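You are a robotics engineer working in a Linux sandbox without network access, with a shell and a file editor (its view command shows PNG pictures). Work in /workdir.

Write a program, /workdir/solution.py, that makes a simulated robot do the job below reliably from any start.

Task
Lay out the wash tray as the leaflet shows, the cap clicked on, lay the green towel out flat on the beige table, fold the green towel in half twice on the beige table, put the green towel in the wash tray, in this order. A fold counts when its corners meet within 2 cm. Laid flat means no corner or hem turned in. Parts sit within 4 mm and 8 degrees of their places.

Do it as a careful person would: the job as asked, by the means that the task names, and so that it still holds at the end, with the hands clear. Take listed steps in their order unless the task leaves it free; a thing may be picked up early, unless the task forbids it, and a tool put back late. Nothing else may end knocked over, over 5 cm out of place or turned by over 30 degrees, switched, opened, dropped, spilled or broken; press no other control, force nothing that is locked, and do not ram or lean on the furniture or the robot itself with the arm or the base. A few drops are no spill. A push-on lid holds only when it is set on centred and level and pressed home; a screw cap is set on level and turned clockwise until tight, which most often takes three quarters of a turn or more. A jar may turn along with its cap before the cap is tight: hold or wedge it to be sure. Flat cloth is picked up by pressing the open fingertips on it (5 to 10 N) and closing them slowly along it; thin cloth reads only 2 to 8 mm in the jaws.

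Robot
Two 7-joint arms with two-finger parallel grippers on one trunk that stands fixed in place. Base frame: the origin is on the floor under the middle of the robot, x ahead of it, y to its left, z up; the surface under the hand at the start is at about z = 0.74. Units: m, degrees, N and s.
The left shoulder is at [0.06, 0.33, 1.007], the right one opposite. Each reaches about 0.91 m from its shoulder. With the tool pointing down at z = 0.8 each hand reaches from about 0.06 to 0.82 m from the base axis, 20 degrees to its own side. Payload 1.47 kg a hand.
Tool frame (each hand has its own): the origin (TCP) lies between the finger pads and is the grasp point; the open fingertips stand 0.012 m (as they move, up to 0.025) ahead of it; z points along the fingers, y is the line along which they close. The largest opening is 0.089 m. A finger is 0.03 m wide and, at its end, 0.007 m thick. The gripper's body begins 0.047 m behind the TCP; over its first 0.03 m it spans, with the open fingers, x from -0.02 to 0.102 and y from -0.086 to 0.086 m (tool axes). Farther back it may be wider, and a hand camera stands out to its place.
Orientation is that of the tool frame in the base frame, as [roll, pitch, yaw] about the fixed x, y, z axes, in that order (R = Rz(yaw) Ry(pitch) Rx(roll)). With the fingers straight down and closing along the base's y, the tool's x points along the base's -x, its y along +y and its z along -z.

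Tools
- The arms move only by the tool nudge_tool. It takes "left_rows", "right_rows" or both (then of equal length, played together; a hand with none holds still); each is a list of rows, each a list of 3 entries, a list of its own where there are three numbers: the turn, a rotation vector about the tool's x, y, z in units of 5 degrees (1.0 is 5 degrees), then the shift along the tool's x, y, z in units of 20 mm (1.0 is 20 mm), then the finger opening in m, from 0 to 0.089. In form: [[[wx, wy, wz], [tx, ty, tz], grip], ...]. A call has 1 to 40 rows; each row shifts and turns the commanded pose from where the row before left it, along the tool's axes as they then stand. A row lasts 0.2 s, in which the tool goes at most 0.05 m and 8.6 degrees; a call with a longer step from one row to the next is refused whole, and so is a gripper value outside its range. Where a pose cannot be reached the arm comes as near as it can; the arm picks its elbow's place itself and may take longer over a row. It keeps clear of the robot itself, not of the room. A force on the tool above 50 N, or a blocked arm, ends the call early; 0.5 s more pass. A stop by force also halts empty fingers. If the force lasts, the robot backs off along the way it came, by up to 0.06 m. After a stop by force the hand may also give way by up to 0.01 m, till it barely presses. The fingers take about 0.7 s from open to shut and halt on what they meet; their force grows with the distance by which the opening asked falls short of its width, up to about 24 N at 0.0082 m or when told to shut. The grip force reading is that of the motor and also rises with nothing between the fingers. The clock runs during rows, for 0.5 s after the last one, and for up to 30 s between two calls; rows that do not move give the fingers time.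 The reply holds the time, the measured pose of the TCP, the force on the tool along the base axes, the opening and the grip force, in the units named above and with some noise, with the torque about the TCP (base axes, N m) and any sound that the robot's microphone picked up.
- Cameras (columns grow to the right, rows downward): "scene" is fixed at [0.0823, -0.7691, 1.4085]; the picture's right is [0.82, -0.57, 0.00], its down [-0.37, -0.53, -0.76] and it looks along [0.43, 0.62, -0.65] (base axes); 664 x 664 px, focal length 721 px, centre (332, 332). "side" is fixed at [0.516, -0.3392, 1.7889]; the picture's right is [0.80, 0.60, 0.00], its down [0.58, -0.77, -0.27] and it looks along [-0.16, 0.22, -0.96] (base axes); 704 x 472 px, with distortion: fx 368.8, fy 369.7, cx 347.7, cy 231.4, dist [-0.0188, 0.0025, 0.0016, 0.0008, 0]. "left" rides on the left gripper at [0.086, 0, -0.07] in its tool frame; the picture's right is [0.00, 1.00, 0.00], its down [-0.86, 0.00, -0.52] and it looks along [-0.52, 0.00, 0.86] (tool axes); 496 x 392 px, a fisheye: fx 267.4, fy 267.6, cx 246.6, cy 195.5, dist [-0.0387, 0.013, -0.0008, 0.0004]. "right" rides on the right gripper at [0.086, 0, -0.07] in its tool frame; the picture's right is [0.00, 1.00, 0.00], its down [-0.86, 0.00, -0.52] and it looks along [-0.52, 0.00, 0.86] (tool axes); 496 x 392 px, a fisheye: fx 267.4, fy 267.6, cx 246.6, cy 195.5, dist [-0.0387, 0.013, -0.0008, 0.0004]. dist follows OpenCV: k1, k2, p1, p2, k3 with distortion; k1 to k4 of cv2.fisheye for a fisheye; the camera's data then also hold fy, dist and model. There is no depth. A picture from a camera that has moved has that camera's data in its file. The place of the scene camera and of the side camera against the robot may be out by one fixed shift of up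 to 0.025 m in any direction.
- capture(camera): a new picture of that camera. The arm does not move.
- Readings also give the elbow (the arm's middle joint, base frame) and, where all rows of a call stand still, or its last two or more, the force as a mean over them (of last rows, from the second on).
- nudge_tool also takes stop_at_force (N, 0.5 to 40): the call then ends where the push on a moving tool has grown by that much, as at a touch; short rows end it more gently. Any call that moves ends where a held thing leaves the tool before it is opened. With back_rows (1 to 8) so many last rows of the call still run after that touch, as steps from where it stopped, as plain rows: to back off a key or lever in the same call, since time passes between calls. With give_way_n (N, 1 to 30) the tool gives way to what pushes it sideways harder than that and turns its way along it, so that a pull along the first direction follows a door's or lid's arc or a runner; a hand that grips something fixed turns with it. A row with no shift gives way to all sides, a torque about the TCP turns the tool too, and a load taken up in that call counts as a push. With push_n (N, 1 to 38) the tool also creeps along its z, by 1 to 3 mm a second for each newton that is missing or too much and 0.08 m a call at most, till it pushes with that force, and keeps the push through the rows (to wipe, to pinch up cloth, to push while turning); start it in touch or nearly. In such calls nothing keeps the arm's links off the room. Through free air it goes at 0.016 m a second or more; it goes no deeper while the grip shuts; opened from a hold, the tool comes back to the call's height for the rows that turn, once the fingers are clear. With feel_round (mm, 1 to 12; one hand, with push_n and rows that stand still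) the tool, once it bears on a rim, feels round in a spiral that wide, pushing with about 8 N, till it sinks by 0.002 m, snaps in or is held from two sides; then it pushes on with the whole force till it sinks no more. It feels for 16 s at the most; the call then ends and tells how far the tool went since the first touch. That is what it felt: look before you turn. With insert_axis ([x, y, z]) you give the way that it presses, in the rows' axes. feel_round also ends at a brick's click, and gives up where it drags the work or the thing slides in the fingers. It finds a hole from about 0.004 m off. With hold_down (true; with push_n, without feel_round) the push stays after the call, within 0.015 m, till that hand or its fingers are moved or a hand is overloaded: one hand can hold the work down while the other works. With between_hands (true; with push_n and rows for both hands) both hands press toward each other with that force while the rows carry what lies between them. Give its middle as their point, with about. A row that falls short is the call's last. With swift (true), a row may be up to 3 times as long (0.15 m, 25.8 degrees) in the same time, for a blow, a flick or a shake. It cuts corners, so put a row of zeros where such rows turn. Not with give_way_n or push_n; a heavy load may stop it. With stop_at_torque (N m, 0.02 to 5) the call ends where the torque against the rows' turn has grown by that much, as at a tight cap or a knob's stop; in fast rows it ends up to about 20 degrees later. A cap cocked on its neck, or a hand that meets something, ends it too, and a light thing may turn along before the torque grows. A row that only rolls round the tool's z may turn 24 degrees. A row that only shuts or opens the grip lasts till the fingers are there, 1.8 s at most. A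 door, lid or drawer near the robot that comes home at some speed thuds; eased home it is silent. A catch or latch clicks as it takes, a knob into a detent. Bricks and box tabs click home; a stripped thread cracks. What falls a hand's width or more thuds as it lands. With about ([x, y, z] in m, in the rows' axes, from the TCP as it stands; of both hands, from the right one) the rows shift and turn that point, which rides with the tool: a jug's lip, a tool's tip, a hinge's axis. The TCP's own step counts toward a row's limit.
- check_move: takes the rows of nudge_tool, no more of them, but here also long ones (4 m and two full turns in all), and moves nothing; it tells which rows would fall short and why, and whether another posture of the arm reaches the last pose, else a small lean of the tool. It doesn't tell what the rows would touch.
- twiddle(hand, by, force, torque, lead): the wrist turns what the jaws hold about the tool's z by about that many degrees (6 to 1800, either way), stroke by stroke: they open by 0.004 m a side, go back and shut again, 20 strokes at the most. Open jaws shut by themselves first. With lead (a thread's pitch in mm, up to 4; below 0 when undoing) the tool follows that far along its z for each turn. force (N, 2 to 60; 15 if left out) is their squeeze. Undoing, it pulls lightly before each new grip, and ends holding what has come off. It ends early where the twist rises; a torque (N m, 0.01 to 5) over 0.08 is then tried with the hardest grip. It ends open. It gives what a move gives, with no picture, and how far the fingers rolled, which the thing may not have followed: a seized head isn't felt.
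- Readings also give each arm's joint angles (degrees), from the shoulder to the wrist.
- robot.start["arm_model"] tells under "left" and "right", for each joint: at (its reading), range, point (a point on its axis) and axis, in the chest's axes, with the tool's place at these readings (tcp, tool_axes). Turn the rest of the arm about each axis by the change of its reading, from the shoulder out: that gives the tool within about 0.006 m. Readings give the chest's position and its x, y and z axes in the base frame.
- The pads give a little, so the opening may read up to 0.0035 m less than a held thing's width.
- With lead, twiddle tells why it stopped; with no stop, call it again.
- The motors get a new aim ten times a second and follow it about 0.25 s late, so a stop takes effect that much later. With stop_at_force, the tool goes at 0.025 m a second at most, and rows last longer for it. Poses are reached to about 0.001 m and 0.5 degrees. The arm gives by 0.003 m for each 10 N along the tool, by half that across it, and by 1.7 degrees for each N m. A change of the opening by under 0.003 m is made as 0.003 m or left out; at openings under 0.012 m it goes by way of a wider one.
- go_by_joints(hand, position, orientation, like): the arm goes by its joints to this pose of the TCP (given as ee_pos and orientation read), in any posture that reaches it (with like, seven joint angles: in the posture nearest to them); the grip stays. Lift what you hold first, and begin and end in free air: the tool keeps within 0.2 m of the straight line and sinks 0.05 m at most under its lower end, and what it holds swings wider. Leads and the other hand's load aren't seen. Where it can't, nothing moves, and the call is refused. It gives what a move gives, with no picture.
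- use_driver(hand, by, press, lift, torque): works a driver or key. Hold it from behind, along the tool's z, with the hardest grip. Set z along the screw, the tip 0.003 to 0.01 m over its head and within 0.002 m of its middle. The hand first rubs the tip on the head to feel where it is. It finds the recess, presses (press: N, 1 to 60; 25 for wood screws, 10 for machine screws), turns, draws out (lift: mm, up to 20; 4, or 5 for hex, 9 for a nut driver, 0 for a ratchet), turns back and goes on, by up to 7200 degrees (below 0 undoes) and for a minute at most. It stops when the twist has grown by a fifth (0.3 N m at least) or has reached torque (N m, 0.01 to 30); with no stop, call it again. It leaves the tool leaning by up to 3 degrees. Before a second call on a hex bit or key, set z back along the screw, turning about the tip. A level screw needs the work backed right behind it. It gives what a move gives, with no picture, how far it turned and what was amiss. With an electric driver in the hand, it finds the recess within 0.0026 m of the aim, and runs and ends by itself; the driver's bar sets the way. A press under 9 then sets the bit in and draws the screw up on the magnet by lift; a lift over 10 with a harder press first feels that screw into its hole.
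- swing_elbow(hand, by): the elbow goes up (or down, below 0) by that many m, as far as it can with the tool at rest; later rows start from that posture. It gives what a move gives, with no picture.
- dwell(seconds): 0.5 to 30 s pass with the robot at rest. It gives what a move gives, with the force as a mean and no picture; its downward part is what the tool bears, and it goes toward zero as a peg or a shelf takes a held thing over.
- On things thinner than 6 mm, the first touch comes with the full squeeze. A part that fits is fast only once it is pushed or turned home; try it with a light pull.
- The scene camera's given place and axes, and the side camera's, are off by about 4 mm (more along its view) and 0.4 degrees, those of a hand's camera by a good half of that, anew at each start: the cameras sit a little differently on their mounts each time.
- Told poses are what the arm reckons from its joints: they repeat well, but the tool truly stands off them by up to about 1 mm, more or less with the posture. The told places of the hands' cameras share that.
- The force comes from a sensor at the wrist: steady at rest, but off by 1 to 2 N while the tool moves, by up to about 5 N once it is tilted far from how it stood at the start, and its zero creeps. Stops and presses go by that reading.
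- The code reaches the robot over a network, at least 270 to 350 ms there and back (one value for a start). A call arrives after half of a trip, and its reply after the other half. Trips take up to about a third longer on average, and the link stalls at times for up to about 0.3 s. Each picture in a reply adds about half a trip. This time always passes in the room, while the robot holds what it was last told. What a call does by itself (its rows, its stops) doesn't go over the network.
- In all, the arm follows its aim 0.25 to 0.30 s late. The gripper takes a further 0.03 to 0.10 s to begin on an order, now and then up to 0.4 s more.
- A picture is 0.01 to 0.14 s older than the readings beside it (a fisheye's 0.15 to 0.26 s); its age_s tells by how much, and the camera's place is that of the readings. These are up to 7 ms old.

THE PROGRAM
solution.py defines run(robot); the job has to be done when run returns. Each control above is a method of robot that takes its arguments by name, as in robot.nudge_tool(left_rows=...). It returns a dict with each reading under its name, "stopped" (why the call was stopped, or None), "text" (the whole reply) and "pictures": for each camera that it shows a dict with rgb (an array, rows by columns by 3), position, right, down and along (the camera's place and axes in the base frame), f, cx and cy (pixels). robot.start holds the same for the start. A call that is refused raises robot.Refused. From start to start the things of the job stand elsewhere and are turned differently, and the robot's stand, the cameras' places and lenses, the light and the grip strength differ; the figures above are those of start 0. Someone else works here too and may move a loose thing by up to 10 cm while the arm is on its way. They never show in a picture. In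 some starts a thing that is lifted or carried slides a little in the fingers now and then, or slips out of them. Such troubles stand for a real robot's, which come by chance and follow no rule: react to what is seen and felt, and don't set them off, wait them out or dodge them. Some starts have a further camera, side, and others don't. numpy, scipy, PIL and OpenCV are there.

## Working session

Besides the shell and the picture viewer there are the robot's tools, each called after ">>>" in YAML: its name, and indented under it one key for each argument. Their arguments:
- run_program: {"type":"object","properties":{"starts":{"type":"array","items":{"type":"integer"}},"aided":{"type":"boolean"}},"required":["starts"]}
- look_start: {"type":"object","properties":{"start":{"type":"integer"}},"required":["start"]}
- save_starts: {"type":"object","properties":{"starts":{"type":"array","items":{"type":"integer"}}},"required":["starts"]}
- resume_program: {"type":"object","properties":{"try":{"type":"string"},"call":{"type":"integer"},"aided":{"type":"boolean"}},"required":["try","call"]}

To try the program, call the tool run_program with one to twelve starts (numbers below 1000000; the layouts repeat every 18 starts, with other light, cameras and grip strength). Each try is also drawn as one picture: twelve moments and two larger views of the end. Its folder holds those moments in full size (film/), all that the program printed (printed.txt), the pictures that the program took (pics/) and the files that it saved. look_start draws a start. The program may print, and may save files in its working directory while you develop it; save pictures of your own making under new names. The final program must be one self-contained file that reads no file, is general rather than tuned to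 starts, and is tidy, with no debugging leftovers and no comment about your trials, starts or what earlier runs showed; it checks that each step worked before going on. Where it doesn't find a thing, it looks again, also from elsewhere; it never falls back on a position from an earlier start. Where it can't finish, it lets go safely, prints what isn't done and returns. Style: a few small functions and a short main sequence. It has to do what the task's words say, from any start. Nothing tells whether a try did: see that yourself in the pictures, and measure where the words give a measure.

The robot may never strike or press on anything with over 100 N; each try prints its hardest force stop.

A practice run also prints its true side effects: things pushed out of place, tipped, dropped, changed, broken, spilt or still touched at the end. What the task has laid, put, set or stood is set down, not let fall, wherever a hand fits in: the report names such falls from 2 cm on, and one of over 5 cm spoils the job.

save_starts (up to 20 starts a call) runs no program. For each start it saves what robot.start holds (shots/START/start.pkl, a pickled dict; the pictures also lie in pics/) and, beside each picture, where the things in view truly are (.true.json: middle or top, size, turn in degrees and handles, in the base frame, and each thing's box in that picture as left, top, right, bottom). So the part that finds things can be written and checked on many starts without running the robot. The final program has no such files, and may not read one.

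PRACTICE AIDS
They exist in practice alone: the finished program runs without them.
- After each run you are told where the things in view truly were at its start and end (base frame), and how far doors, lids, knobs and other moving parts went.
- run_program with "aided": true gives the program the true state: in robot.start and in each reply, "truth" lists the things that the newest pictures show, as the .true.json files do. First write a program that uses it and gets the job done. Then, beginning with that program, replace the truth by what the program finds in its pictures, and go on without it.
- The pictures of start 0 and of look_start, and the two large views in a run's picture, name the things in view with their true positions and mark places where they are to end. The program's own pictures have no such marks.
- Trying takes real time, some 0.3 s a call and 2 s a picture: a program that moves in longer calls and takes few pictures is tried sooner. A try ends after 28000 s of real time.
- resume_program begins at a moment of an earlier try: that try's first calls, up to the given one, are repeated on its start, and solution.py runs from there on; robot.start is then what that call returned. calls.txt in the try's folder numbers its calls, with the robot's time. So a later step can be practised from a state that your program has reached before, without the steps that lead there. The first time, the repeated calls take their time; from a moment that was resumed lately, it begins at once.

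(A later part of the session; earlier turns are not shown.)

```bash
cd /workdir; cat src/towel.py
```

```text
# ---------------------------------------------------------------- handling the towel

PLY = 0.0065
WIDEST = 0.372
# a fold's path: the share of the way, and the height as a share of half the way
ARC = ((0.03, 0.3), (0.17, 0.68), (0.35, 0.9), (0.5, 0.97), (0.65, 0.8), (0.8, 0.5), (0.92, 0.22), (1, 0))
# letting one or two layers go, so that the rear finger rolls their pleat out forward: the shift, the rise and the opening
WIPES = {1: ((0.028, 0.002, 0.06), (0.042, 0.008, 0.06), (0.062, 0.016, 0.06)), 2: ((0.016, 0, 0.04), (0.026, 0.008, 0.04), (0.04, 0.018, 0.036))}


def across(tip, first, keep=np.zeros(2)):
    """Ways to pinch across a tip: a cost, the yaw and ever wider pinches. The finger toward keep stays put."""
    sizes = ((0.02, 0.04), (0.029, 0.052), (0.038, 0.068), (0.052, 0.068), (0.065, 0.068))[first:]
    for deeper, skew, flip in itertools.product(range(4), (0, 35, -35), (0, 180)):
        yaw = tip.out + skew + flip
        shift = 0.012 * heading(yaw + 90) * np.sign(heading(yaw + 90) @ keep)
        yield 36 * deeper + abs(skew), yaw, [(tip.inside(depth), down(yaw), gap, shift) for depth, gap in sizes[deeper:deeper + 3]]


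def along(hand, edge, out, layers, inward=np.zeros(2)):
    """Ways to pinch along a hem: the outer finger, held lower, sweeps all layers against the inner one."""
    margin, gaps = (0.005 if layers > 1 else 0.0), np.array([0, 0.014]) + TUNE.get("gap%d" % layers, {1: 0.046, 2: 0.052, 4: 0.072}[layers])
    yaws = sorted(bearing(out) + np.array([90, -90]), key=lambda yaw: -heading(yaw) @ [-1, SIDE[hand]])
    for inset, yaw in itertools.product((0, 0.01, 0.02, 0.03), yaws):
        axes = down(yaw, -TUNE.get("tilt%d" % layers, 3 * layers), bearing(out))
        spot = edge + inset * inward + margin * out - 0.025 * axes[:2, 2]
        yield 1500 * inset, yaw, [(spot - out * gap / 2, axes, gap, out * (0.003 - gap / 2)) for gap in gaps]


def abreast(middle, line, width, height, yaws):
    """Waypoint with the hands a width apart on a line, the left one leaning clear of its neighbours; the yaws count from that line."""
    outward = turn([0, -1, 0], np.clip(140 * (middle[0] - 0.56), 0, 22))
    return {hand: (at(middle + SIDE[hand] * width / 2 * heading(line), height), outward @ down(yaw + line, 13 * (hand == "left"), line), None)
            for hand, yaw in yaws.items()}


def poses_of(hand, waypoints):
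    return [point[hand][:2] for point in waypoints]


class Towel:
    """Spreads the towel on the free strip of table to the left of the tray."""

    def __init__(self, bench, things):
        self.bench, self.origin, self.pinched, self.last, self.tails, self.tree = bench, bench.tray[:2], {}, [], [], None
        self.near, self.middle = max(self.origin[0] - 0.135, 0.29), self.origin[1] + 0.375
        x, y = (bench.clutter[:, :2] - self.origin).T
        border = np.mgrid[-0.19:0.21:0.006, 0.616:0.617, 0:0.061:0.006].reshape(3, -1).T + at(self.origin, 0)
        self.things = np.vstack([bench.clutter[(x > 0.21) | (y > 0.606)], border, things])

    def see(self, hand="right", y=0.0, height=0.34):
        bench = self.bench
        bench.travel(hand, at([self.near + 0.07, self.middle + y], height), down(180, 17, 0), OPEN)
        view = bench.look(hand)
        tray, agreement = fit(TRAY, bench.tray, [view])
        if hand == "right" and agreement > 0.4 and np.linalg.norm(tray[:2] - bench.tray[:2]) > 0.005:
            note("tray moved", tray - bench.tray, agreement)
            bench.tray = tray
        rim = [bench.in_tray(x, y, DECK) for x in np.arange(-0.153, 0.154, 0.004) for y in (-0.142, 0.144)]
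        self.tree = cKDTree(np.vstack([self.things, rim]))
        return Outline(view, self.origin)

    def overlook(self):
        """The towel's outline, seen from over the strip or else from further to the right or left."""
        self.bench.park("left")
        for y in (0.0, -0.2, -0.35, 0.1):
            outline = self.see(y=y)
            report(self, "see", outline)
            if outline.tips and outline.centre[1] > self.middle + y - 0.2:
                return outline
        raise Failed("the towel was not found")

    def clear_way(self, hand, poses, gap):
        """The room that a hand has along some poses, or -1 if the arm cannot follow them."""
        roll = None
        for place, axes in poses:
            joints = self.bench.model[hand].solve(place, axes, margin=5.0)
            if joints is None or roll is not None and abs(joints[6] - roll) > 130:
                return -1.0
            roll = joints[6]
        return room(self.tree, poses, gap)

    def choose(self, hand, ways, path):
        """The cheapest of some ways to pinch after which the hand can follow path(yaw, spot), or None."""
        best = None
        for cost, yaw, pinches in ways:
            if best and best[0] <= cost:
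                break
            spot, axes, gap, shift = pinches[0]
            free = self.clear_way(hand, [(at(spot, 0.03), axes)] + path(yaw, spot + shift), gap)
            cost += 8000 * max(0.012 - free, 0)
            if free > 0 and (best is None or cost < best[0]):
                best = cost, yaw, pinches
        return best

    def holds(self, hands):
        return all(self.bench.gap(hand) > 0.0015 and self.bench.grip[hand] < 0.001 for hand in hands)

    def pinch(self, hand, pinches, thickness=0.0):
        """Presses the open fingertips on the cloth and closes them along it, till they hold it, and that thick if they can."""
        bench = self.bench
        for spot, axes, gap, shift in pinches:
            if self.holds([hand]):
                self.release([hand])
            if not bench.travel(hand, at(spot, 0.06), axes, gap):
                break
            bench.move(hand, at(spot, 0.015), stop_at_force=5)
            if bench.place(hand)[2] > TABLE + 0.043 and 0.1 < bench.from_tray(spot)[1] < 0.19:
                note("pinch on the rim")
                continue
            bench.move(hand, bench.place(hand) + np.r_[0.85 * shift, 0], grip=0.009, least=int(gap / 0.007), push_n=7)
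            bench.follow([{hand: (bench.place(hand) + np.r_[0.15 * shift, 0.002], None, 0.004)}, {hand: (None, None, 0.0)}])
            if self.holds([hand]) and bench.now[hand + "_grasp_force"] < 12:
                note("pinch weak", bench.gap(hand), bench.now[hand + "_grasp_force"])
                for grip in (bench.gap(hand) + 0.006, 0.0):
                    bench.move(hand, grip=grip)
            self.pinched[hand] = gap, np.r_[shift, 0] @ axes[:, 1]
            note("pinch", hand, gap, bench.gap(hand), bench.now[hand + "_grasp_force"], bench.place(hand)[2] - TABLE)
            if self.holds([hand]) and bench.gap(hand) > thickness:
                break
        return self.holds([hand])

    def release(self, hands):
        """Opens the hands the way they closed, which draws the pleats out again, and lifts them."""
        bench = self.bench
        ends = {hand: bench.place(hand) - self.pinched[hand][1] * bench.axes(hand)[:, 1] * [1, 1, 0] for hand in hands}
        self.last = [end[:2] for end in ends.values()]
        bench.follow([{hand: (end, None, self.pinched[hand][0]) for hand, end in ends.items()}], least=6)
        bench.follow([{hand: (at(end, height), None, None) for hand, end in ends.items()} for height in (0.09, 0.27)], speed=0.22)

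    def put_down(self):
        """Lays down whatever a hand still holds and lets go."""
        bench = self.bench
        holding = [hand for hand in SIDE if self.holds([hand])]
        for hand in set(SIDE) - set(holding):
            bench.move(hand, grip=0.04)
            bench.park(hand)
        if len(holding) == 1:
            hand = holding[0]
            height = bench.place(hand)[2] - TABLE
            goal = [self.near + 0.14, self.middle + SIDE[hand] * 0.1] if height > 0.06 else bench.place(hand)
            bench.follow([{hand: (at(goal, level), None, None)} for level in (height, min(height, 0.05))])
        elif holding:
            bench.follow([{hand: (at(bench.place(hand), 0.05), None, None) for hand in holding}])
        if holding:
            self.release(holding)

    def lift_path(self, ends, way, yaws):
        """Waypoints that lift both hands from their ends and square them up over where the lay begins."""
        middle, between = (ends["left"] + ends["right"])[:2] / 2, (ends["left"] - ends["right"])[:2]
        top, line, width = np.array([self.near + 0.135 - 0.11 * way, self.middle]), bearing(between), np.linalg.norm(between)
        return [abreast(middle + share * (top - middle), line + share * wrap(90 - line), width, height, yaws)
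                for share, height in ((0, 0.13), (0.33, 0.23), (0.67, 0.29), (1, 0.32))]

    def lay_path(self, way, width, yaws, swing=0.0):
        """Waypoints that brush the hanging towel onto the table and draw it out, away from the robot if way is 1."""
        y = self.middle + np.clip(0.5 * (width - 0.356), 0, 0.007)
        return [abreast(np.array([self.near + 0.135 + way * (0.095 - left), y]), 90, min(width, WIDEST + wider), height, yaws)
                for left, height, wider in ((0.26 + swing, 0.305, 0.07), (0.22 + 0.8 * swing, 0.275, 0.07), (0.14 + 0.35 * swing, 0.21, 0.07),
                                            (0.08, 0.125, 0.03), (0.025, 0.055, 0), (0, 0.032, 0))]

    def stretch(self):
        """Draws the hands apart till the cloth between them is taut; gives their distance."""
        bench = self.bench
        for _ in range(3):
            middle = (bench.place("left") + bench.place("right")) / 2
            bench.follow([{hand: (middle + [0, SIDE[hand] * 0.23, 0], None, None) for hand in SIDE}], speed=0.025, stop_at_force=2.5)
            bench.now = bench.robot.dwell(seconds=0.5)
            width = np.linalg.norm(bench.place("left") - bench.place("right"))
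            if (bench.force("right") - bench.force("left"))[1] > 2 or width > 0.45:
                break
        note("span", width)
        return width

    def lay(self, way, yaws):
        """Lifts the towel by both hands, pulls it taut and draws it out on the table."""
        bench = self.bench
        if bench.follow(self.lift_path({hand: bench.place(hand) for hand in SIDE}, way, yaws), speed=0.16) and self.holds(SIDE):
            width = self.stretch() - 0.005
            for slack, swing in itertools.product(np.arange(0, 0.17, 0.01), (0.06, 0.04, 0.02, 0)):
                path = self.lay_path(way, width - slack, yaws, swing)
                if all(self.clear_way(hand, poses_of(hand, path), 0.04) > 0.002 for hand in SIDE):
                    note("lay", way, width - slack, swing)
                    if self.holds(SIDE) and bench.follow(path[:1], speed=0.1) and bench.follow(path[1:], speed=TUNE.get("lay", 0.18)):
                        return self.release(list(SIDE))
                    break
        self.put_down()

    def edge_ways(self, hand, tip, other, out):
        """Ways to take a tip at the end of an edge: along the hem if it is a square corner, else across it."""
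        inward = unit(other.place - tip.place)
        if not (60 < tip.angle < 115 and tip.aim(other) < 25 and tip.blunt < 0.012):
            return across(tip, int(tip.angle > 60), inward)
        hem, side = sorted(tip.sides, key=lambda side: -side @ inward)
        return along(hand, tip.place + hem * (0.02 + 0.035 * max(side @ inward, 0)), out, 1, hem)

    def lay_by(self, outline, pair):
        """Lays the towel out by two tips, keeping its face up; False if the hands cannot do that."""
        plans = []
        for tips in (dict(zip(SIDE, pair)), dict(zip(SIDE, pair[::-1]))):
            ends = {hand: tip.end for hand, tip in tips.items()}
            line = bearing(ends["left"] - ends["right"])
            way = np.sign((outline.centre - ends["left"]) @ heading(line + 90))
            if abs(wrap(90 - line)) < 100:
                grips = {hand: self.choose(hand, self.edge_ways(hand, tips[hand], tips[OTHER[hand]], way * heading(line - 90)),
                                           lambda yaw, _: poses_of(hand, self.lift_path(ends, way, {hand: yaw - line})[1::2]
                                                                + self.lay_path(way, 0.36, {hand: yaw - line}))) for hand in SIDE}
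                if all(grips.values()):
                    plans.append((grips["left"][0] + grips["right"][0] + abs(wrap(90 - line)), way, line, grips))
        note("lay_by", [tip.end - self.origin for tip in pair], [plan[:3] for plan in plans])
        if not plans:
            return False
        _, way, line, grips = min(plans, key=lambda plan: plan[0])
        if all(self.pinch(hand, grips[hand][2]) for hand in ("right", "left")):
            self.lay(way, {hand: grips[hand][1] - line for hand in SIDE})
        else:
            self.put_down()
        return True

    def trail_path(self, hand, tip, yaw, run=0.0):
        """Poses that lift a pinched tip till the towel hangs free, run level so far, and trail it out toward the hand's own side."""
        side, x = SIDE[hand], self.near + 0.04
        spin = wrap(side * 90 - tip.out)
        start, slope, end = (np.array([x, self.middle + side * y]) for y in (-0.155, run - 0.155, 0.185))
        return [(at(place, height), down(yaw + share * spin, lean, -side * 90)) for place, height, share, lean in (
            (tip.end, 0.15, 0, 0), (0.7 * tip.end + 0.3 * start, 0.27, 0.33, 0), (0.4 * tip.end + 0.6 * start, 0.36, 0.67, 20),
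            (start, 0.44, 1, 38), (start, 0.52, 1, 48), (slope, 0.52, 1, 48), ((slope + end) / 2, 0.35 + run / 2, 1, 24), (end, 0.2 + run, 1, 0))]

    def trail(self, hand, tip, yaw):
        """Trails the towel out till its tail lies flat; gives the tail, the length drawn out and the stripe's slant, or None."""
        bench, other, result = self.bench, OTHER[hand], None
        for run in TUNE.get("runs", (0.04, 0, 0.02)) if self.tails else (0, 0.02):
            poses = self.trail_path(hand, tip, yaw, run)
            bench.park(other)
            if not bench.follow([{hand: (*pose, None)} for pose in (poses[3:] if result else poses)], speed=0.16) or not self.holds([hand]):
                return None
            outline = self.see(other, SIDE[other] * 0.15, 0.25)
            if not outline.tips:
                return None
            tail = min(outline.tips, key=lambda tip: SIDE[hand] * tip.end[1])
            result = tail, np.linalg.norm(tail.end - poses[-1][0][:2]) + run, outline.stripe_slant()
            note("tail", tail.end - self.origin, tail.angle, tail.out, result[1:], run, tail.blunt)
            tell(self, "TRAIL")
            if result[1] > 0.35 or 78 < tail.angle < 98 and sum(np.linalg.norm(tip.end - tail.end) < 0.08 for tip in outline.tips) == 1:
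                break
        return result

    def open_out(self, outline):
        """Trails the towel out by a tip; if it comes to its full length, takes its tail too and lays it out between the two."""
        def whole_path(yaw, _):
            laid = {hand: yaw + wrap(SIDE[hand] * 90 - tip.out) - 90}
            return self.trail_path(hand, tip, yaw) + poses_of(hand, self.lay_path(1, WIDEST, laid) + self.lay_path(-1, WIDEST, laid))

        for tip, hand in itertools.product(sorted(outline.tips, key=self.doubt), SIDE):
            grip = self.choose(hand, across(tip, int(tip.angle > 80)), whole_path)
            if grip:
                break
        else:
            raise Failed("the towel is out of reach")
        other = OTHER[hand]
        note("open_out", hand, tip.end - self.origin, tip.angle, grip[:2])
        self.bench.park(other)
        trailed = self.pinch(hand, grip[2]) and self.trail(hand, tip, grip[1])
        if trailed:
            tail, length, slant = trailed
            self.tails.append(tail.end)
            if length > 0.33 - 0.02 * max(len(self.tails) - 3, 0):
                spin, way = np.clip(wrap(SIDE[other] * 90 - tail.out), -45, 45), SIDE[hand] * slant
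                take = self.choose(other, across(tail, int(tail.angle > 60)),
                                   lambda yaw, _: poses_of(other, self.lay_path(way, WIDEST, {other: yaw + spin - 90})))
                if take and self.pinch(other, take[2]):
                    self.tails = []
                    return self.lay(way, {hand: grip[1] + wrap(SIDE[hand] * 90 - tip.out) - 90, other: take[1] + spin - 90})
        self.put_down()

    def was_held(self, tip):
        return any(np.linalg.norm(tip.end - old) < 0.07 for old in self.last)

    def doubt(self, tip):
        """How unlike a corner worth taking a tip is; the tail of the last trail is a sure one."""
        return tip.angle + 80 * self.was_held(tip) - 80 * any(np.linalg.norm(tip.end - tail) < 0.04 for tail in self.tails[-1:])

    def flat_corners(self, outline):
        """The corners if the towel lies flat and well inside the strip."""
        corners = outline.corners(0)
        if corners:
            x, y = self.bench.from_tray(np.vstack(list(corners.values())))
            return corners if x.min() > -0.18 and 0.17 < y.min() and y.max() < 0.595 else None

    def spread(self, outline, force=False):
        """Works the towel till it lies flat, at least once if forced; gives its corners."""
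        best, stalls = (0.6 * SHORT * LONG, 1) if force else (0.0, 0)
        for _ in range(24):
            if not force and self.flat_corners(outline):
                return self.flat_corners(outline)
            force, stalls, best = False, (stalls + 1) * (outline.area < best + 0.003), max(best, outline.area)
            pairs = sorted(outline.long_edges(), key=lambda pair: pair[0] + 2 * (stalls > 0) * all(map(self.was_held, pair[1:])))
            pairs = (pairs if stalls < 4 else []) + (outline.diagonals() if stalls < 2 else [])
            if not any(self.lay_by(outline, pair[1:]) for pair in pairs):
                best = 0.0
                self.open_out(outline)
            outline = self.overlook()
        raise Failed("the towel is not laid out flat")

    def fold_path(self, edge, target, start, layers, yaw):
        """Poses that carry a pinch near an edge up over the crease and down to its mirror image near the target."""
        out = unit(edge - target)
        depth, aside = (edge - start) @ out, abs((edge - start) @ [-out[1], out[0]])
        end = start + target - edge + out * (2 * depth + (0.006 + 0.65 * aside if layers == 1 else 0.002))
        return [(at(start + share * (end - start), 0.025 + PLY * (2 * layers + 1) * share + rise * np.linalg.norm(end - start) / 2), down(yaw))
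                for share, rise in TUNE.get("arc", ARC)]

    def fold(self, jobs, layers):
        """Takes each hand's point of a hem over to its point of the opposite hem."""
        bench, out = self.bench, unit(sum(edge - target for edge, target in jobs.values()))
        middle = np.mean([edge for edge, _ in jobs.values()], 0)
        grips = {hand: self.choose(hand, along(hand, edge, out, layers, unit(middle - edge)),
                                   lambda yaw, spot: self.fold_path(edge, target, spot, layers, yaw)) for hand, (edge, target) in jobs.items()}
        note("fold", {hand: grip and grip[:2] for hand, grip in grips.items()})
        if not all(grips.values()) or not all(self.pinch(hand, grips[hand][2]) for hand in jobs):
            return self.put_down()
        paths = {hand: self.fold_path(*jobs[hand], (bench.place(hand) + 0.025 * bench.axes(hand)[:, 2])[:2], layers, grips[hand][1]) for hand in jobs}
        tell(self, "PINCHED")
        bench.follow([{hand: (*paths[hand][k], None) for hand in jobs} for k in range(len(ARC))], speed=0.1)
        tell(self, "ARC")
        for shift, rise, gap in TUNE.get("wipe%d" % layers, WIPES[layers]):
            bench.follow([{hand: (path[-1][0] + np.r_[-shift * out, rise], None, gap) for hand, path in paths.items()}], speed=0.06, least=2)
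            tell(self, "WIPE")
        bench.follow([{hand: (bench.place(hand) + 0.16 * UP, None, None) for hand in jobs}])

    def fold_lengthwise(self, corners):
        """Folds the far hem onto the near one, a little to the left: the second fold pushes this layer out at the right."""
        left = unit(np.sum(corners["left"] - corners["right"], 0))
        inset = {hand: -SIDE[hand] * 0.02 * left for hand in SIDE}
        self.fold({hand: (corners[hand][1] + inset[hand], corners[hand][0] + inset[hand] + TUNE.get("skew", 0.011) * left) for hand in ("right", "left")}, 1)

    def fold_crosswise(self, corners):
        self.bench.park("right")
        share = TUNE.get("share", 0.55)
        self.fold({"left": tuple([share, 1 - share] @ corners[hand] for hand in ("right", "left"))}, 2)

    def stow(self, corners):
        """Takes the folded towel by its crease and draws it over the rim into the tray's bay."""
        bench, crease = self.bench, corners["right"].mean(0)
        out, carry = unit(crease - corners["left"].mean(0)), TUNE.get("carry", 0.13)
        spin = wrap(bench.tray[3] - 90 - bearing(out))

        def path(yaw, _=None):
            way = ((np.clip(bench.from_tray(crease)[1] - 0.11, 0.08, 0.27), carry), (0.08, carry), (0.02, 0.08), (-0.03, 0.04))
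            return [(at(crease - 0.05 * out, 0.06), down(yaw))] + [(bench.in_tray(-0.05, y, height), down(yaw + spin)) for y, height in way]

        grip = self.choose("right", along("right", crease, out, 4), path)
        note("stow", grip and grip[:2])
        if grip and self.pinch("right", grip[2], 0.0152):
            tell(self, "PINCHED")
            bench.follow([{"right": (*pose, None)} for pose in path(grip[1])], speed=0.11)
            bench.move("right", bench.place("right") + TUNE.get("lift", 0.006) * UP)
            self.release(["right"])

    def in_bay(self):
        """Whether the towel lies in the tray's bay, folded twice."""
        bench = self.bench
        bench.travel("right", bench.in_tray(-0.09, 0.05, 0.27), down(180, 17, 0), OPEN)
        outline = Outline(bench.look("right"), self.origin, 0.02)
        report(self, "bay", outline)
        if not outline.corners(2):
            return False
        x, y = bench.from_tray(outline.ring)
        note("in bay", x.min(), x.max(), y.min(), y.max())
        return np.abs(x + 0.044).max() < 0.105 and np.abs(y).max() < 0.143

    def advance(self, step, corners, folds):
        """Repeats a step while the towel stays as it was; gives its corners once it shows one more fold, else None."""
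        for _ in range(3):
            step(corners)
            outline = self.overlook()
            if outline.corners(folds + 1):
                return outline.corners(folds + 1)
            corners = outline.corners(folds)
            if not corners:
                return None

    def finish(self):
        """Spreads, folds and stows the towel, beginning anew where a step has gone wrong."""
        for attempt in range(TUNE.get("attempts", 5)):
            corners = self.spread(self.overlook(), force=attempt > 0)
            corners = self.advance(self.fold_lengthwise, corners, 0)
            corners = corners and self.advance(self.fold_crosswise, corners, 1)
            for _ in range(3):
                if corners and self.bench.from_tray(corners["right"])[1].min() > 0.2:
                    self.stow(corners)
                    if self.in_bay():
                        return
                    corners = self.overlook().corners(2)
        raise Failed("the towel is not folded twice and in the tray")
```

```bash
cd /workdir; cat src/head.py src/motion.py src/outline.py src/main.py src/dev.py src/shapes.py
```

```text
"""Lays out the wash tray, then spreads the towel, folds it twice and puts it in the tray."""
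import itertools

import cv2
import numpy as np
from scipy import ndimage, optimize
from scipy.spatial import cKDTree
from scipy.spatial.transform import Rotation

TABLE = 0.74
DECK = 0.028
BAY = 0.006
OPEN = 0.089
SIDE = {"left": 1, "right": -1}
OTHER = {"left": "right", "right": "left"}
UP = np.array([0.0, 0.0, 1.0])


class Failed(Exception):
    """A step could not be done."""


# ---------------------------------------------------------------- geometry

def turn(axis, degrees):
    return Rotation.from_rotvec(np.radians(degrees) * np.asarray(axis, float)).as_matrix()


def heading(degrees):
    return np.array([np.cos(np.radians(degrees)), np.sin(np.radians(degrees))])


def bearing(vector):
    return np.degrees(np.arctan2(vector[1], vector[0]))


def wrap(degrees, period=360.0):
    return (degrees + period / 2) % period - period / 2


def unit(vector):
    return vector / max(np.linalg.norm(vector), 1e-9)


def at(xy, height):
    """The point that lies so high over the table."""
    return np.array([xy[0], xy[1], TABLE + height])


def down(yaw, lean=0.0, toward=None):
    """Tool axes with the camera looking along yaw and the fingers down, or leaning toward a bearing."""
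    way = heading(yaw if toward is None else toward)
    return turn([way[1], -way[0], 0], lean) @ turn(UP, yaw) @ np.diag([-1.0, 1.0, -1.0])


def fingertip(gap):
    """How far the fingertips stand ahead of the TCP at this opening."""
    return np.sqrt(0.055 ** 2 - (0.0355 - (OPEN - gap) / 2) ** 2) - 0.030


# ---------------------------------------------------------------- arms

class Kinematics:
    """One arm's geometry, for choosing poses and postures that it can take."""

    def __init__(self, start, hand):
        model, chest = start["arm_model"][hand], np.array(start["chest position"])
        self.side, self.zero, self.limits = SIDE[hand], np.array(model["at"]), np.array(model["range"])
        self.points, self.axes = np.array(model["point"]) + chest, np.array(model["axis"])
        self.tcp, self.tool = np.array(model["tcp"]) + chest, np.array(model["tool_axes"]).T
        self.shoulder = self.points[0]

    def forward(self, joints):
        turns = Rotation.from_rotvec(self.axes * np.radians(joints - self.zero)[:, None]).as_matrix()
        rot, shift, points, axes = np.eye(3), np.zeros(3), [], []
        for point, axis, step in zip(self.points, self.axes, turns):
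            points.append(rot @ point + shift)
            axes.append(rot @ axis)
            rot, shift = rot @ step, shift + rot @ (point - step @ point)
        return rot @ self.tcp + shift, rot @ self.tool, np.array(points), np.array(axes)

    def solve(self, place, axes, margin=10.0):
        """Joint angles with the elbow straight up, or None where a joint would come near its end."""
        swing = -self.side * bearing(place - 0.25 * axes[:, 2] - self.shoulder)
        roll = wrap(swing - 180 + self.side * bearing([axes[1, 1], -axes[0, 1]]))
        joints, free = np.array([swing, 15, 0, 95, 0, 70, roll]), [0, 1, 3, 4, 5, 6]
        for _ in range(30):
            tcp, tool, points, hinges = self.forward(joints)
            error = np.r_[place - tcp, 0.2 * Rotation.from_matrix(axes @ tool.T).as_rotvec()]
            if np.linalg.norm(error) < 5e-4:
                joints[6] = wrap(joints[6])
                fits = np.all(np.abs(joints - self.limits.mean(1)) < np.ptp(self.limits, axis=1) / 2 - margin)
                return joints if fits and joints[3] > 30 else None
            jacobian = np.c_[np.cross(hinges, tcp - points), 0.2 * hinges][free].T
            step = np.linalg.solve(jacobian.T @ jacobian + 1e-4 * np.eye(6), jacobian.T @ error)
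            joints[free] += np.degrees(step) / max(1.0, np.abs(step).max() / 0.5)
        return None


class Arms:
    """Moves the hands through waypoints in the base frame and keeps the newest readings."""

    def __init__(self, robot):
        self.robot, self.now = robot, robot.start
        self.model = {hand: Kinematics(robot.start, hand) for hand in SIDE}
        self.grip, self.snapped = {hand: OPEN for hand in SIDE}, False

    def place(self, hand):
        return np.array(self.now[hand + "_ee_pos"])

    def axes(self, hand):
        return Rotation.from_euler("xyz", self.now[hand + "_orientation"], degrees=True).as_matrix()

    def joints(self, hand):
        return np.array(self.now[hand + "_joint angles"])

    def gap(self, hand):
        return self.now[hand + "_finger_gap"]

    def force(self, hand):
        return np.array(self.now.get(hand + "_mean force", self.now[hand + "_force"]))

    def follow(self, waypoints, speed=0.2, least=1, **options):
        """Runs waypoints {hand: (place, axes, grip)}, None meaning unchanged; True if nothing stopped them."""
        state = {hand: (self.place(hand), self.axes(hand), self.grip[hand]) for point in waypoints for hand in point}
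        rows = {hand: [] for hand in state}
        for point in waypoints:
            goal = {hand: tuple(old if new is None else new for old, new in zip(was, point.get(hand, was)))
                    for hand, was in state.items()}
            spin = {hand: Rotation.from_matrix(state[hand][1].T @ goal[hand][1]).as_rotvec(degrees=True) for hand in state}
            count = int(np.ceil(max(max(np.linalg.norm(goal[hand][0] - state[hand][0]) / (0.2 * speed),
                                        np.linalg.norm(spin[hand]) / 8.4, least) for hand in state)))
            for hand, (place, axes, grip) in state.items():
                for k in range(count):
                    along = axes @ Rotation.from_rotvec(spin[hand] * k / count, degrees=True).as_matrix()
                    shift = along.T @ (goal[hand][0] - place) / count
                    opening = np.clip(grip + (goal[hand][2] - grip) * (k + 1) / count, 0, OPEN)
                    rows[hand].append([(spin[hand] / count / 5).tolist(), (shift / 0.02).tolist(), float(opening)])
            state = goal
        for first in range(0, max(map(len, rows.values())), 40):
            chunk = {hand: rows[hand][first:first + 40] for hand in rows}
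            self.now = self.robot.nudge_tool(**{hand + "_rows": chunk[hand] for hand in chunk}, **options)
            self.grip.update({hand: chunk[hand][-1][2] for hand in chunk})
            self.snapped |= "snap" in self.now["text"]
            if self.now["stopped"] or "out of reach" in self.now["text"]:
                return False
        return True

    def move(self, hand, place=None, axes=None, grip=None, **options):
        return self.follow([{hand: (place, axes, grip)}], **options)

    def reaches(self, hand, poses):
        return all(self.model[hand].solve(*pose) is not None for pose in poses)

    def route(self, hand, start, places, axes):
        """Poses through the places while the tool turns from start to axes the way its wrist allows."""
        model = self.model[hand]
        first, last = model.solve(*start, margin=0.0), model.solve(places[-1], axes, margin=0.0)
        corners = np.array([start[0], *places])
        run = np.r_[0, np.cumsum(np.linalg.norm(np.diff(corners, axis=0), axis=1) + 1e-6)]
        whole = Rotation.from_matrix(axes @ start[1].T).as_rotvec(degrees=True)
        if first is not None and last is not None:
            roll = SIDE[hand] * (last[6] - last[0] - first[6] + first[0])
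            if abs(roll - whole[2]) > 180:
                whole *= 1 - 360 / np.linalg.norm(whole)
        shares = np.unique(np.r_[np.linspace(0, 1, 13), run / run[-1]].round(3))[1:]
        return [(np.array([np.interp(share * run[-1], run, c) for c in corners.T]),
                 Rotation.from_rotvec(whole * share, degrees=True).as_matrix() @ start[1]) for share in shares]

    def swing(self, hand, place, axes):
        """Goes to a pose in free air by the joints, ending with the elbow up."""
        joints = self.model[hand].solve(place, axes, margin=3.0)
        if joints is None:
            return False
        try:
            self.now = self.robot.go_by_joints(hand=hand, position=place.tolist(), like=joints.tolist(),
                                               orientation=Rotation.from_matrix(axes).as_euler("xyz", degrees=True).tolist())
        except self.robot.Refused:
            return False
        return not self.now["stopped"]


# ---------------------------------------------------------------- the towel in pictures

SHORT, LONG = 0.270, 0.397
CELL = 0.002
# the least and the greatest depth, length and share of the whole area, flat and after each fold
SIZES = [((0.260, 0.292), (0.380, 0.418), (1.0, 1.1)), ((0.122, 0.158), (0.380, 0.425), (0.5, 0.59)), ((0.122, 0.165), (0.18, 0.235), (0.26, 0.33))]


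class Tip:
    """A corner of the towel's outline: its place, the ways of its two sides, and the bearing it points at."""

    def __init__(self, ring, index):
        self.end, self.sides, anchors = ring[index], [], []
        for way in (1, -1):
            points = ring[(index + way * np.arange(6, 28)) % len(ring)]
            side = np.linalg.svd(points - points.mean(0))[2][0]
            self.sides.append(side * np.sign(side @ (points.mean(0) - self.end)))
            anchors.append(points.mean(0))
        self.angle = np.degrees(np.arccos(np.clip(self.sides[0] @ self.sides[1], -1, 1)))
        self.out = bearing(-self.sides[0] - self.sides[1])
        meeting = anchors[0] + self.sides[0] * np.linalg.lstsq(np.c_[self.sides[0], -self.sides[1]], anchors[1] - anchors[0], rcond=None)[0][0]
        self.blunt = np.linalg.norm(meeting - self.end)
        self.place = meeting if self.blunt < 0.007 else self.end

    def inside(self, depth):
        return self.end - depth * np.clip(90 / self.angle, 0.9, 1.15) * heading(self.out)

    def aim(self, other):
        """How many degrees its nearer side points past another tip."""
        return min(abs(wrap(bearing(other.place - self.place) - bearing(side))) for side in self.sides)


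class Outline:
    """The towel's outline in a view, laid onto the table round the origin."""

    def __init__(self, view, origin, height=0.004):
        self.grid = np.moveaxis(np.mgrid[-0.26:0.32:CELL, -0.2:0.68:CELL], 0, -1) + origin
        pixels = view.pixels(np.dstack([self.grid, np.full(self.grid.shape[:2], TABLE + height)]))
        green, white = (np.uint8(sample(view.mask(name), pixels) > 0.5) for name in ("green", "white"))
        green = cv2.morphologyEx(green, cv2.MORPH_OPEN, np.ones((3, 3)))
        self.stripe = white & cv2.dilate(green, np.ones((17, 17)))
        mask = cv2.morphologyEx(green | self.stripe, cv2.MORPH_CLOSE, np.ones((5, 5)))
        contours = cv2.findContours(mask, cv2.RETR_EXTERNAL, cv2.CHAIN_APPROX_NONE)[0]
        contour = max(contours, key=cv2.contourArea, default=np.zeros((1, 1, 2), np.int32))
        self.mask = cv2.drawContours(np.zeros_like(mask), [contour], 0, 1, -1)
        self.area, self.tips = self.mask.sum() * CELL ** 2, []
        if self.area > 0.003:
            self.centre = self.grid[self.mask > 0].mean(0)
            self.shade = sample(view.tint[..., 2], pixels)
            self.find_tips(self.grid[contour[:, 0, 1], contour[:, 0, 0]])

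    def find_tips(self, points):
        points = ndimage.gaussian_filter1d(points, 1.0, axis=0, mode="wrap")
        run = np.r_[0, np.cumsum(np.linalg.norm(np.diff(points, axis=0), axis=1))]
        self.ring = ring = np.stack([np.interp(np.arange(0, run[-1], CELL), run, c) for c in points.T], 1)
        before, after = ring - np.roll(ring, 14, 0), np.roll(ring, -14, 0) - ring
        bend = wrap(bearing(after.T) - bearing(before.T))
        bend *= np.sign(bend.sum())
        peaks = np.flatnonzero((bend > 40) & (bend == ndimage.maximum_filter1d(bend, 31, mode="wrap")))
        self.tips = [Tip(ring, index) for index in peaks]

    def creases(self):
        """How strongly light and shade vary on the cloth; a flat towel is even."""
        plain = cv2.erode(self.mask & ~cv2.dilate(self.stripe, np.ones((5, 5))), np.ones((5, 5))).astype(np.float32)
        fine, coarse = (cv2.GaussianBlur(self.shade * plain, (0, 0), size) / (cv2.GaussianBlur(plain, (0, 0), size) + 1e-6) for size in (1.5, 8))
        return np.abs(fine - coarse) * plain

    def stripe_slant(self):
        """1 if the stripe runs from near right to far left, -1 if the other way."""
        points = self.grid[(self.stripe & self.mask) > 0]
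        return -1 if len(points) > 30 and np.cov(points.T)[0, 1] < 0 else 1

    def long_edges(self):
        """Pairs of tips that look like the ends of a long edge lying on top, where the stripe ends midway, each with its doubt."""
        pairs, stripe = [], self.grid[(self.stripe & self.mask) > 0]
        for a, b in itertools.combinations(self.tips, 2):
            length = np.linalg.norm(a.place - b.place)
            doubts = sorted(abs(p.angle - 90) / 20 + p.aim(q) / 12 + p.blunt / 0.01 for p, q in ((a, b), (b, a)))
            aside = 0.0
            if len(stripe) > 30:
                offsets = stripe - (a.place + b.place) / 2
                over = np.percentile(offsets @ heading(bearing(a.place - b.place) + 90), [2, 98])
                aside = max(np.linalg.norm(offsets, axis=1).min(), min(-over[0], over[1]) - 0.01)
            depth = np.abs((self.ring - a.place) @ heading(bearing(a.place - b.place) + 90)).max()
            if 0.32 < length < 0.425 and depth > 0.21 and doubts[0] < 3.5 and max(a.angle, b.angle) < 120 and aside < 0.045:
                pairs.append((abs(length - LONG) / 0.04 + doubts[0] + 0.3 * doubts[1] + aside / 0.02, a, b))
        return sorted(pairs, key=lambda pair: pair[0])

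    def diagonals(self):
        """Pairs of tips that lie as far apart as only opposite corners do."""
        return [(0.0, a, b) for a, b in itertools.combinations(self.tips, 2)
                if np.linalg.norm(a.end - b.end) > 0.39 and self.area < 0.72 * SHORT * LONG and max(a.angle, b.angle) < 100]

    def corners(self, folds):
        """The corner places {hand: [near, far]} if the outline is that of the towel folded so often, across the robot."""
        if len(self.tips) < 4:
            return None
        skew = wrap(cv2.minAreaRect(self.ring.astype(np.float32))[2], 90)
        tips = [max(self.tips, key=lambda tip: tip.place @ heading(skew + way)) for way in (135, 45, -135, -45)]
        places = np.array([tip.place for tip in tips]).reshape(2, 2, 2)
        sizes = [np.linalg.norm(np.diff(places, axis=axis), axis=2).ravel() for axis in (1, 0)] + [self.area / SHORT / LONG]
        note("corners", folds, round(skew), sizes, [(int(tip.angle), int(tip.blunt * 1000)) for tip in tips])
        sized = all(np.all((low < size) & (size < high)) for size, (low, high) in zip(sizes, SIZES[folds]))
        square = folds or all(tip.blunt < 0.009 and 62 < tip.angle < 108 for tip in tips) and self.creases().max() < 0.1
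        return dict(zip(SIDE, places)) if sized and square and abs(skew) < 20 else None


def run(robot):
    bench = Bench(robot)
    try:
        bench.measure_tray()
        layout = Layout(bench)
        for part in layout.parts:
            layout.put(part)
        Towel(bench, layout.solids()).finish()
    except (Failed, robot.Refused) as reason:
        print(f"The job is not finished: {reason}.")
    bench.retire()
# ---- development only
import pickle, time
np.set_printoptions(precision=4, suppress=True, linewidth=200)
_LOG = open('log.txt', 'w')
def print(*a, **k):
    _LOG.write(' '.join(str(x) for x in a) + '\n'); _LOG.flush()
note = print; _T0 = time.time()
class Spy:
    def __init__(s, robot):
        s._r = robot; s.start = robot.start; s.Refused = robot.Refused; s.n = 0; s.truth = {}; s._see(robot.start)
        pickle.dump({a: b for a, b in robot.start.items() if a != 'text'}, open('start.pkl', 'wb'))
    def _see(s, r):
        for t in r.get('truth') or []:
            key = t['name'] + (' top' if t['name'] == 'wash tray' and 'top' in t else '')
            old = s.truth.get(key); s.truth[key] = t
            if old and t['name'].split()[-1] in ('dish', 'soap', 'scrubber', 'cap', 'tray') + (('bottle',) if 'lotion' in key else ()) and 'centre' in t and (old['centre'], old.get('yaw'), old.get('tilt')) != (t['centre'], t.get('yaw'), t.get('tilt')):
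                print('     TRUE', key, t['centre'], t.get('yaw'), t.get('tilt'))
            if key == 'green towel' and (not old or old['own_corners'] != t['own_corners']):
                print('     TRUE towel', t['own_corners'], t['top_z'], t['lies_open'], {k: v for k, v in t.items() if k not in ('name', 'centre', 'corners', 'own_corners', 'top_z', 'lies_open', 'box')} or '')
    def __getattr__(s, name):
        f = getattr(s._r, name)
        def call(**k):
            t0 = time.time()
            try: r = f(**k)
            except s.Refused as e:
                print('   REFUSED', name, str(e)[:200]); raise
            s.n += 1
            if name == 'capture':
                pickle.dump(({a: b for a, b in r.items() if a != 'text'}), open('cap%03d.pkl' % s.n, 'wb'))
                print('  #%d capture %s real %.0f took %.1f' % (s.n, k['camera'], time.time() - _T0, time.time() - t0))
            elif 't' in r:
                hs = [h for h in SIDE if h + '_rows' in k or k.get('hand') == h]
                o = {a: b for a, b in k.items() if not a.endswith('_rows') and a not in ('hand', 'position', 'orientation', 'like')}
                extra = [l[:170] for l in r['text'].split('\n') if not l.startswith(('t:', 'left_', 'right_', 'chest', 'left joints allow', 'right joints allow', 'truth')) and 'as much as was asked' not in l]
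                print('  #%d %.1f (%.1f) %s %s' % (s.n, r['t'], time.time() - t0, name[:5], o or ''), *['%s %s F%s g%.1f/%.0f q%s' % (h[0], r[h + '_ee_pos'], r.get(h + '_mean force', r[h + '_force']), r[h + '_finger_gap'] * 1000, r[h + '_grasp_force'], [int(x) for x in r[h + '_joint angles']]) for h in hs], 'STOP' if r['stopped'] else '', *extra)
            s._see(r)
            return r
        return call
TRAY = Shape("wood", 0.306, 0.290, 0.0005, [(0, 0), (0.028, 0)])
DISH = Shape("white grey", 0.090, 0.058, 0.006, [(0, 0.003), (0.0175, 0)])
SOAP = Shape("pink", 0.074, 0.044, 0.008, [(0, 0.007), (0.002, 0.002), (0.007, 0), (0.019, 0), (0.024, 0.002), (0.026, 0.007)])
SCRUBBER = Shape("orange", 0.076, 0.032, 0.005, [(0.014, 0.002), (0.017, 0), (0.026, 0), (0.030, 0.003)])
BOTTLE = Shape("yellow", 0.050, 0.050, 0.025, [(0, 0.002), (0.003, 0), (0.074, 0), (0.106, 0.012)])
CAP = Shape("white grey", 0.033, 0.033, 0.0165, [(0, 0), (0.021, 0), (0.023, 0.002)])
```

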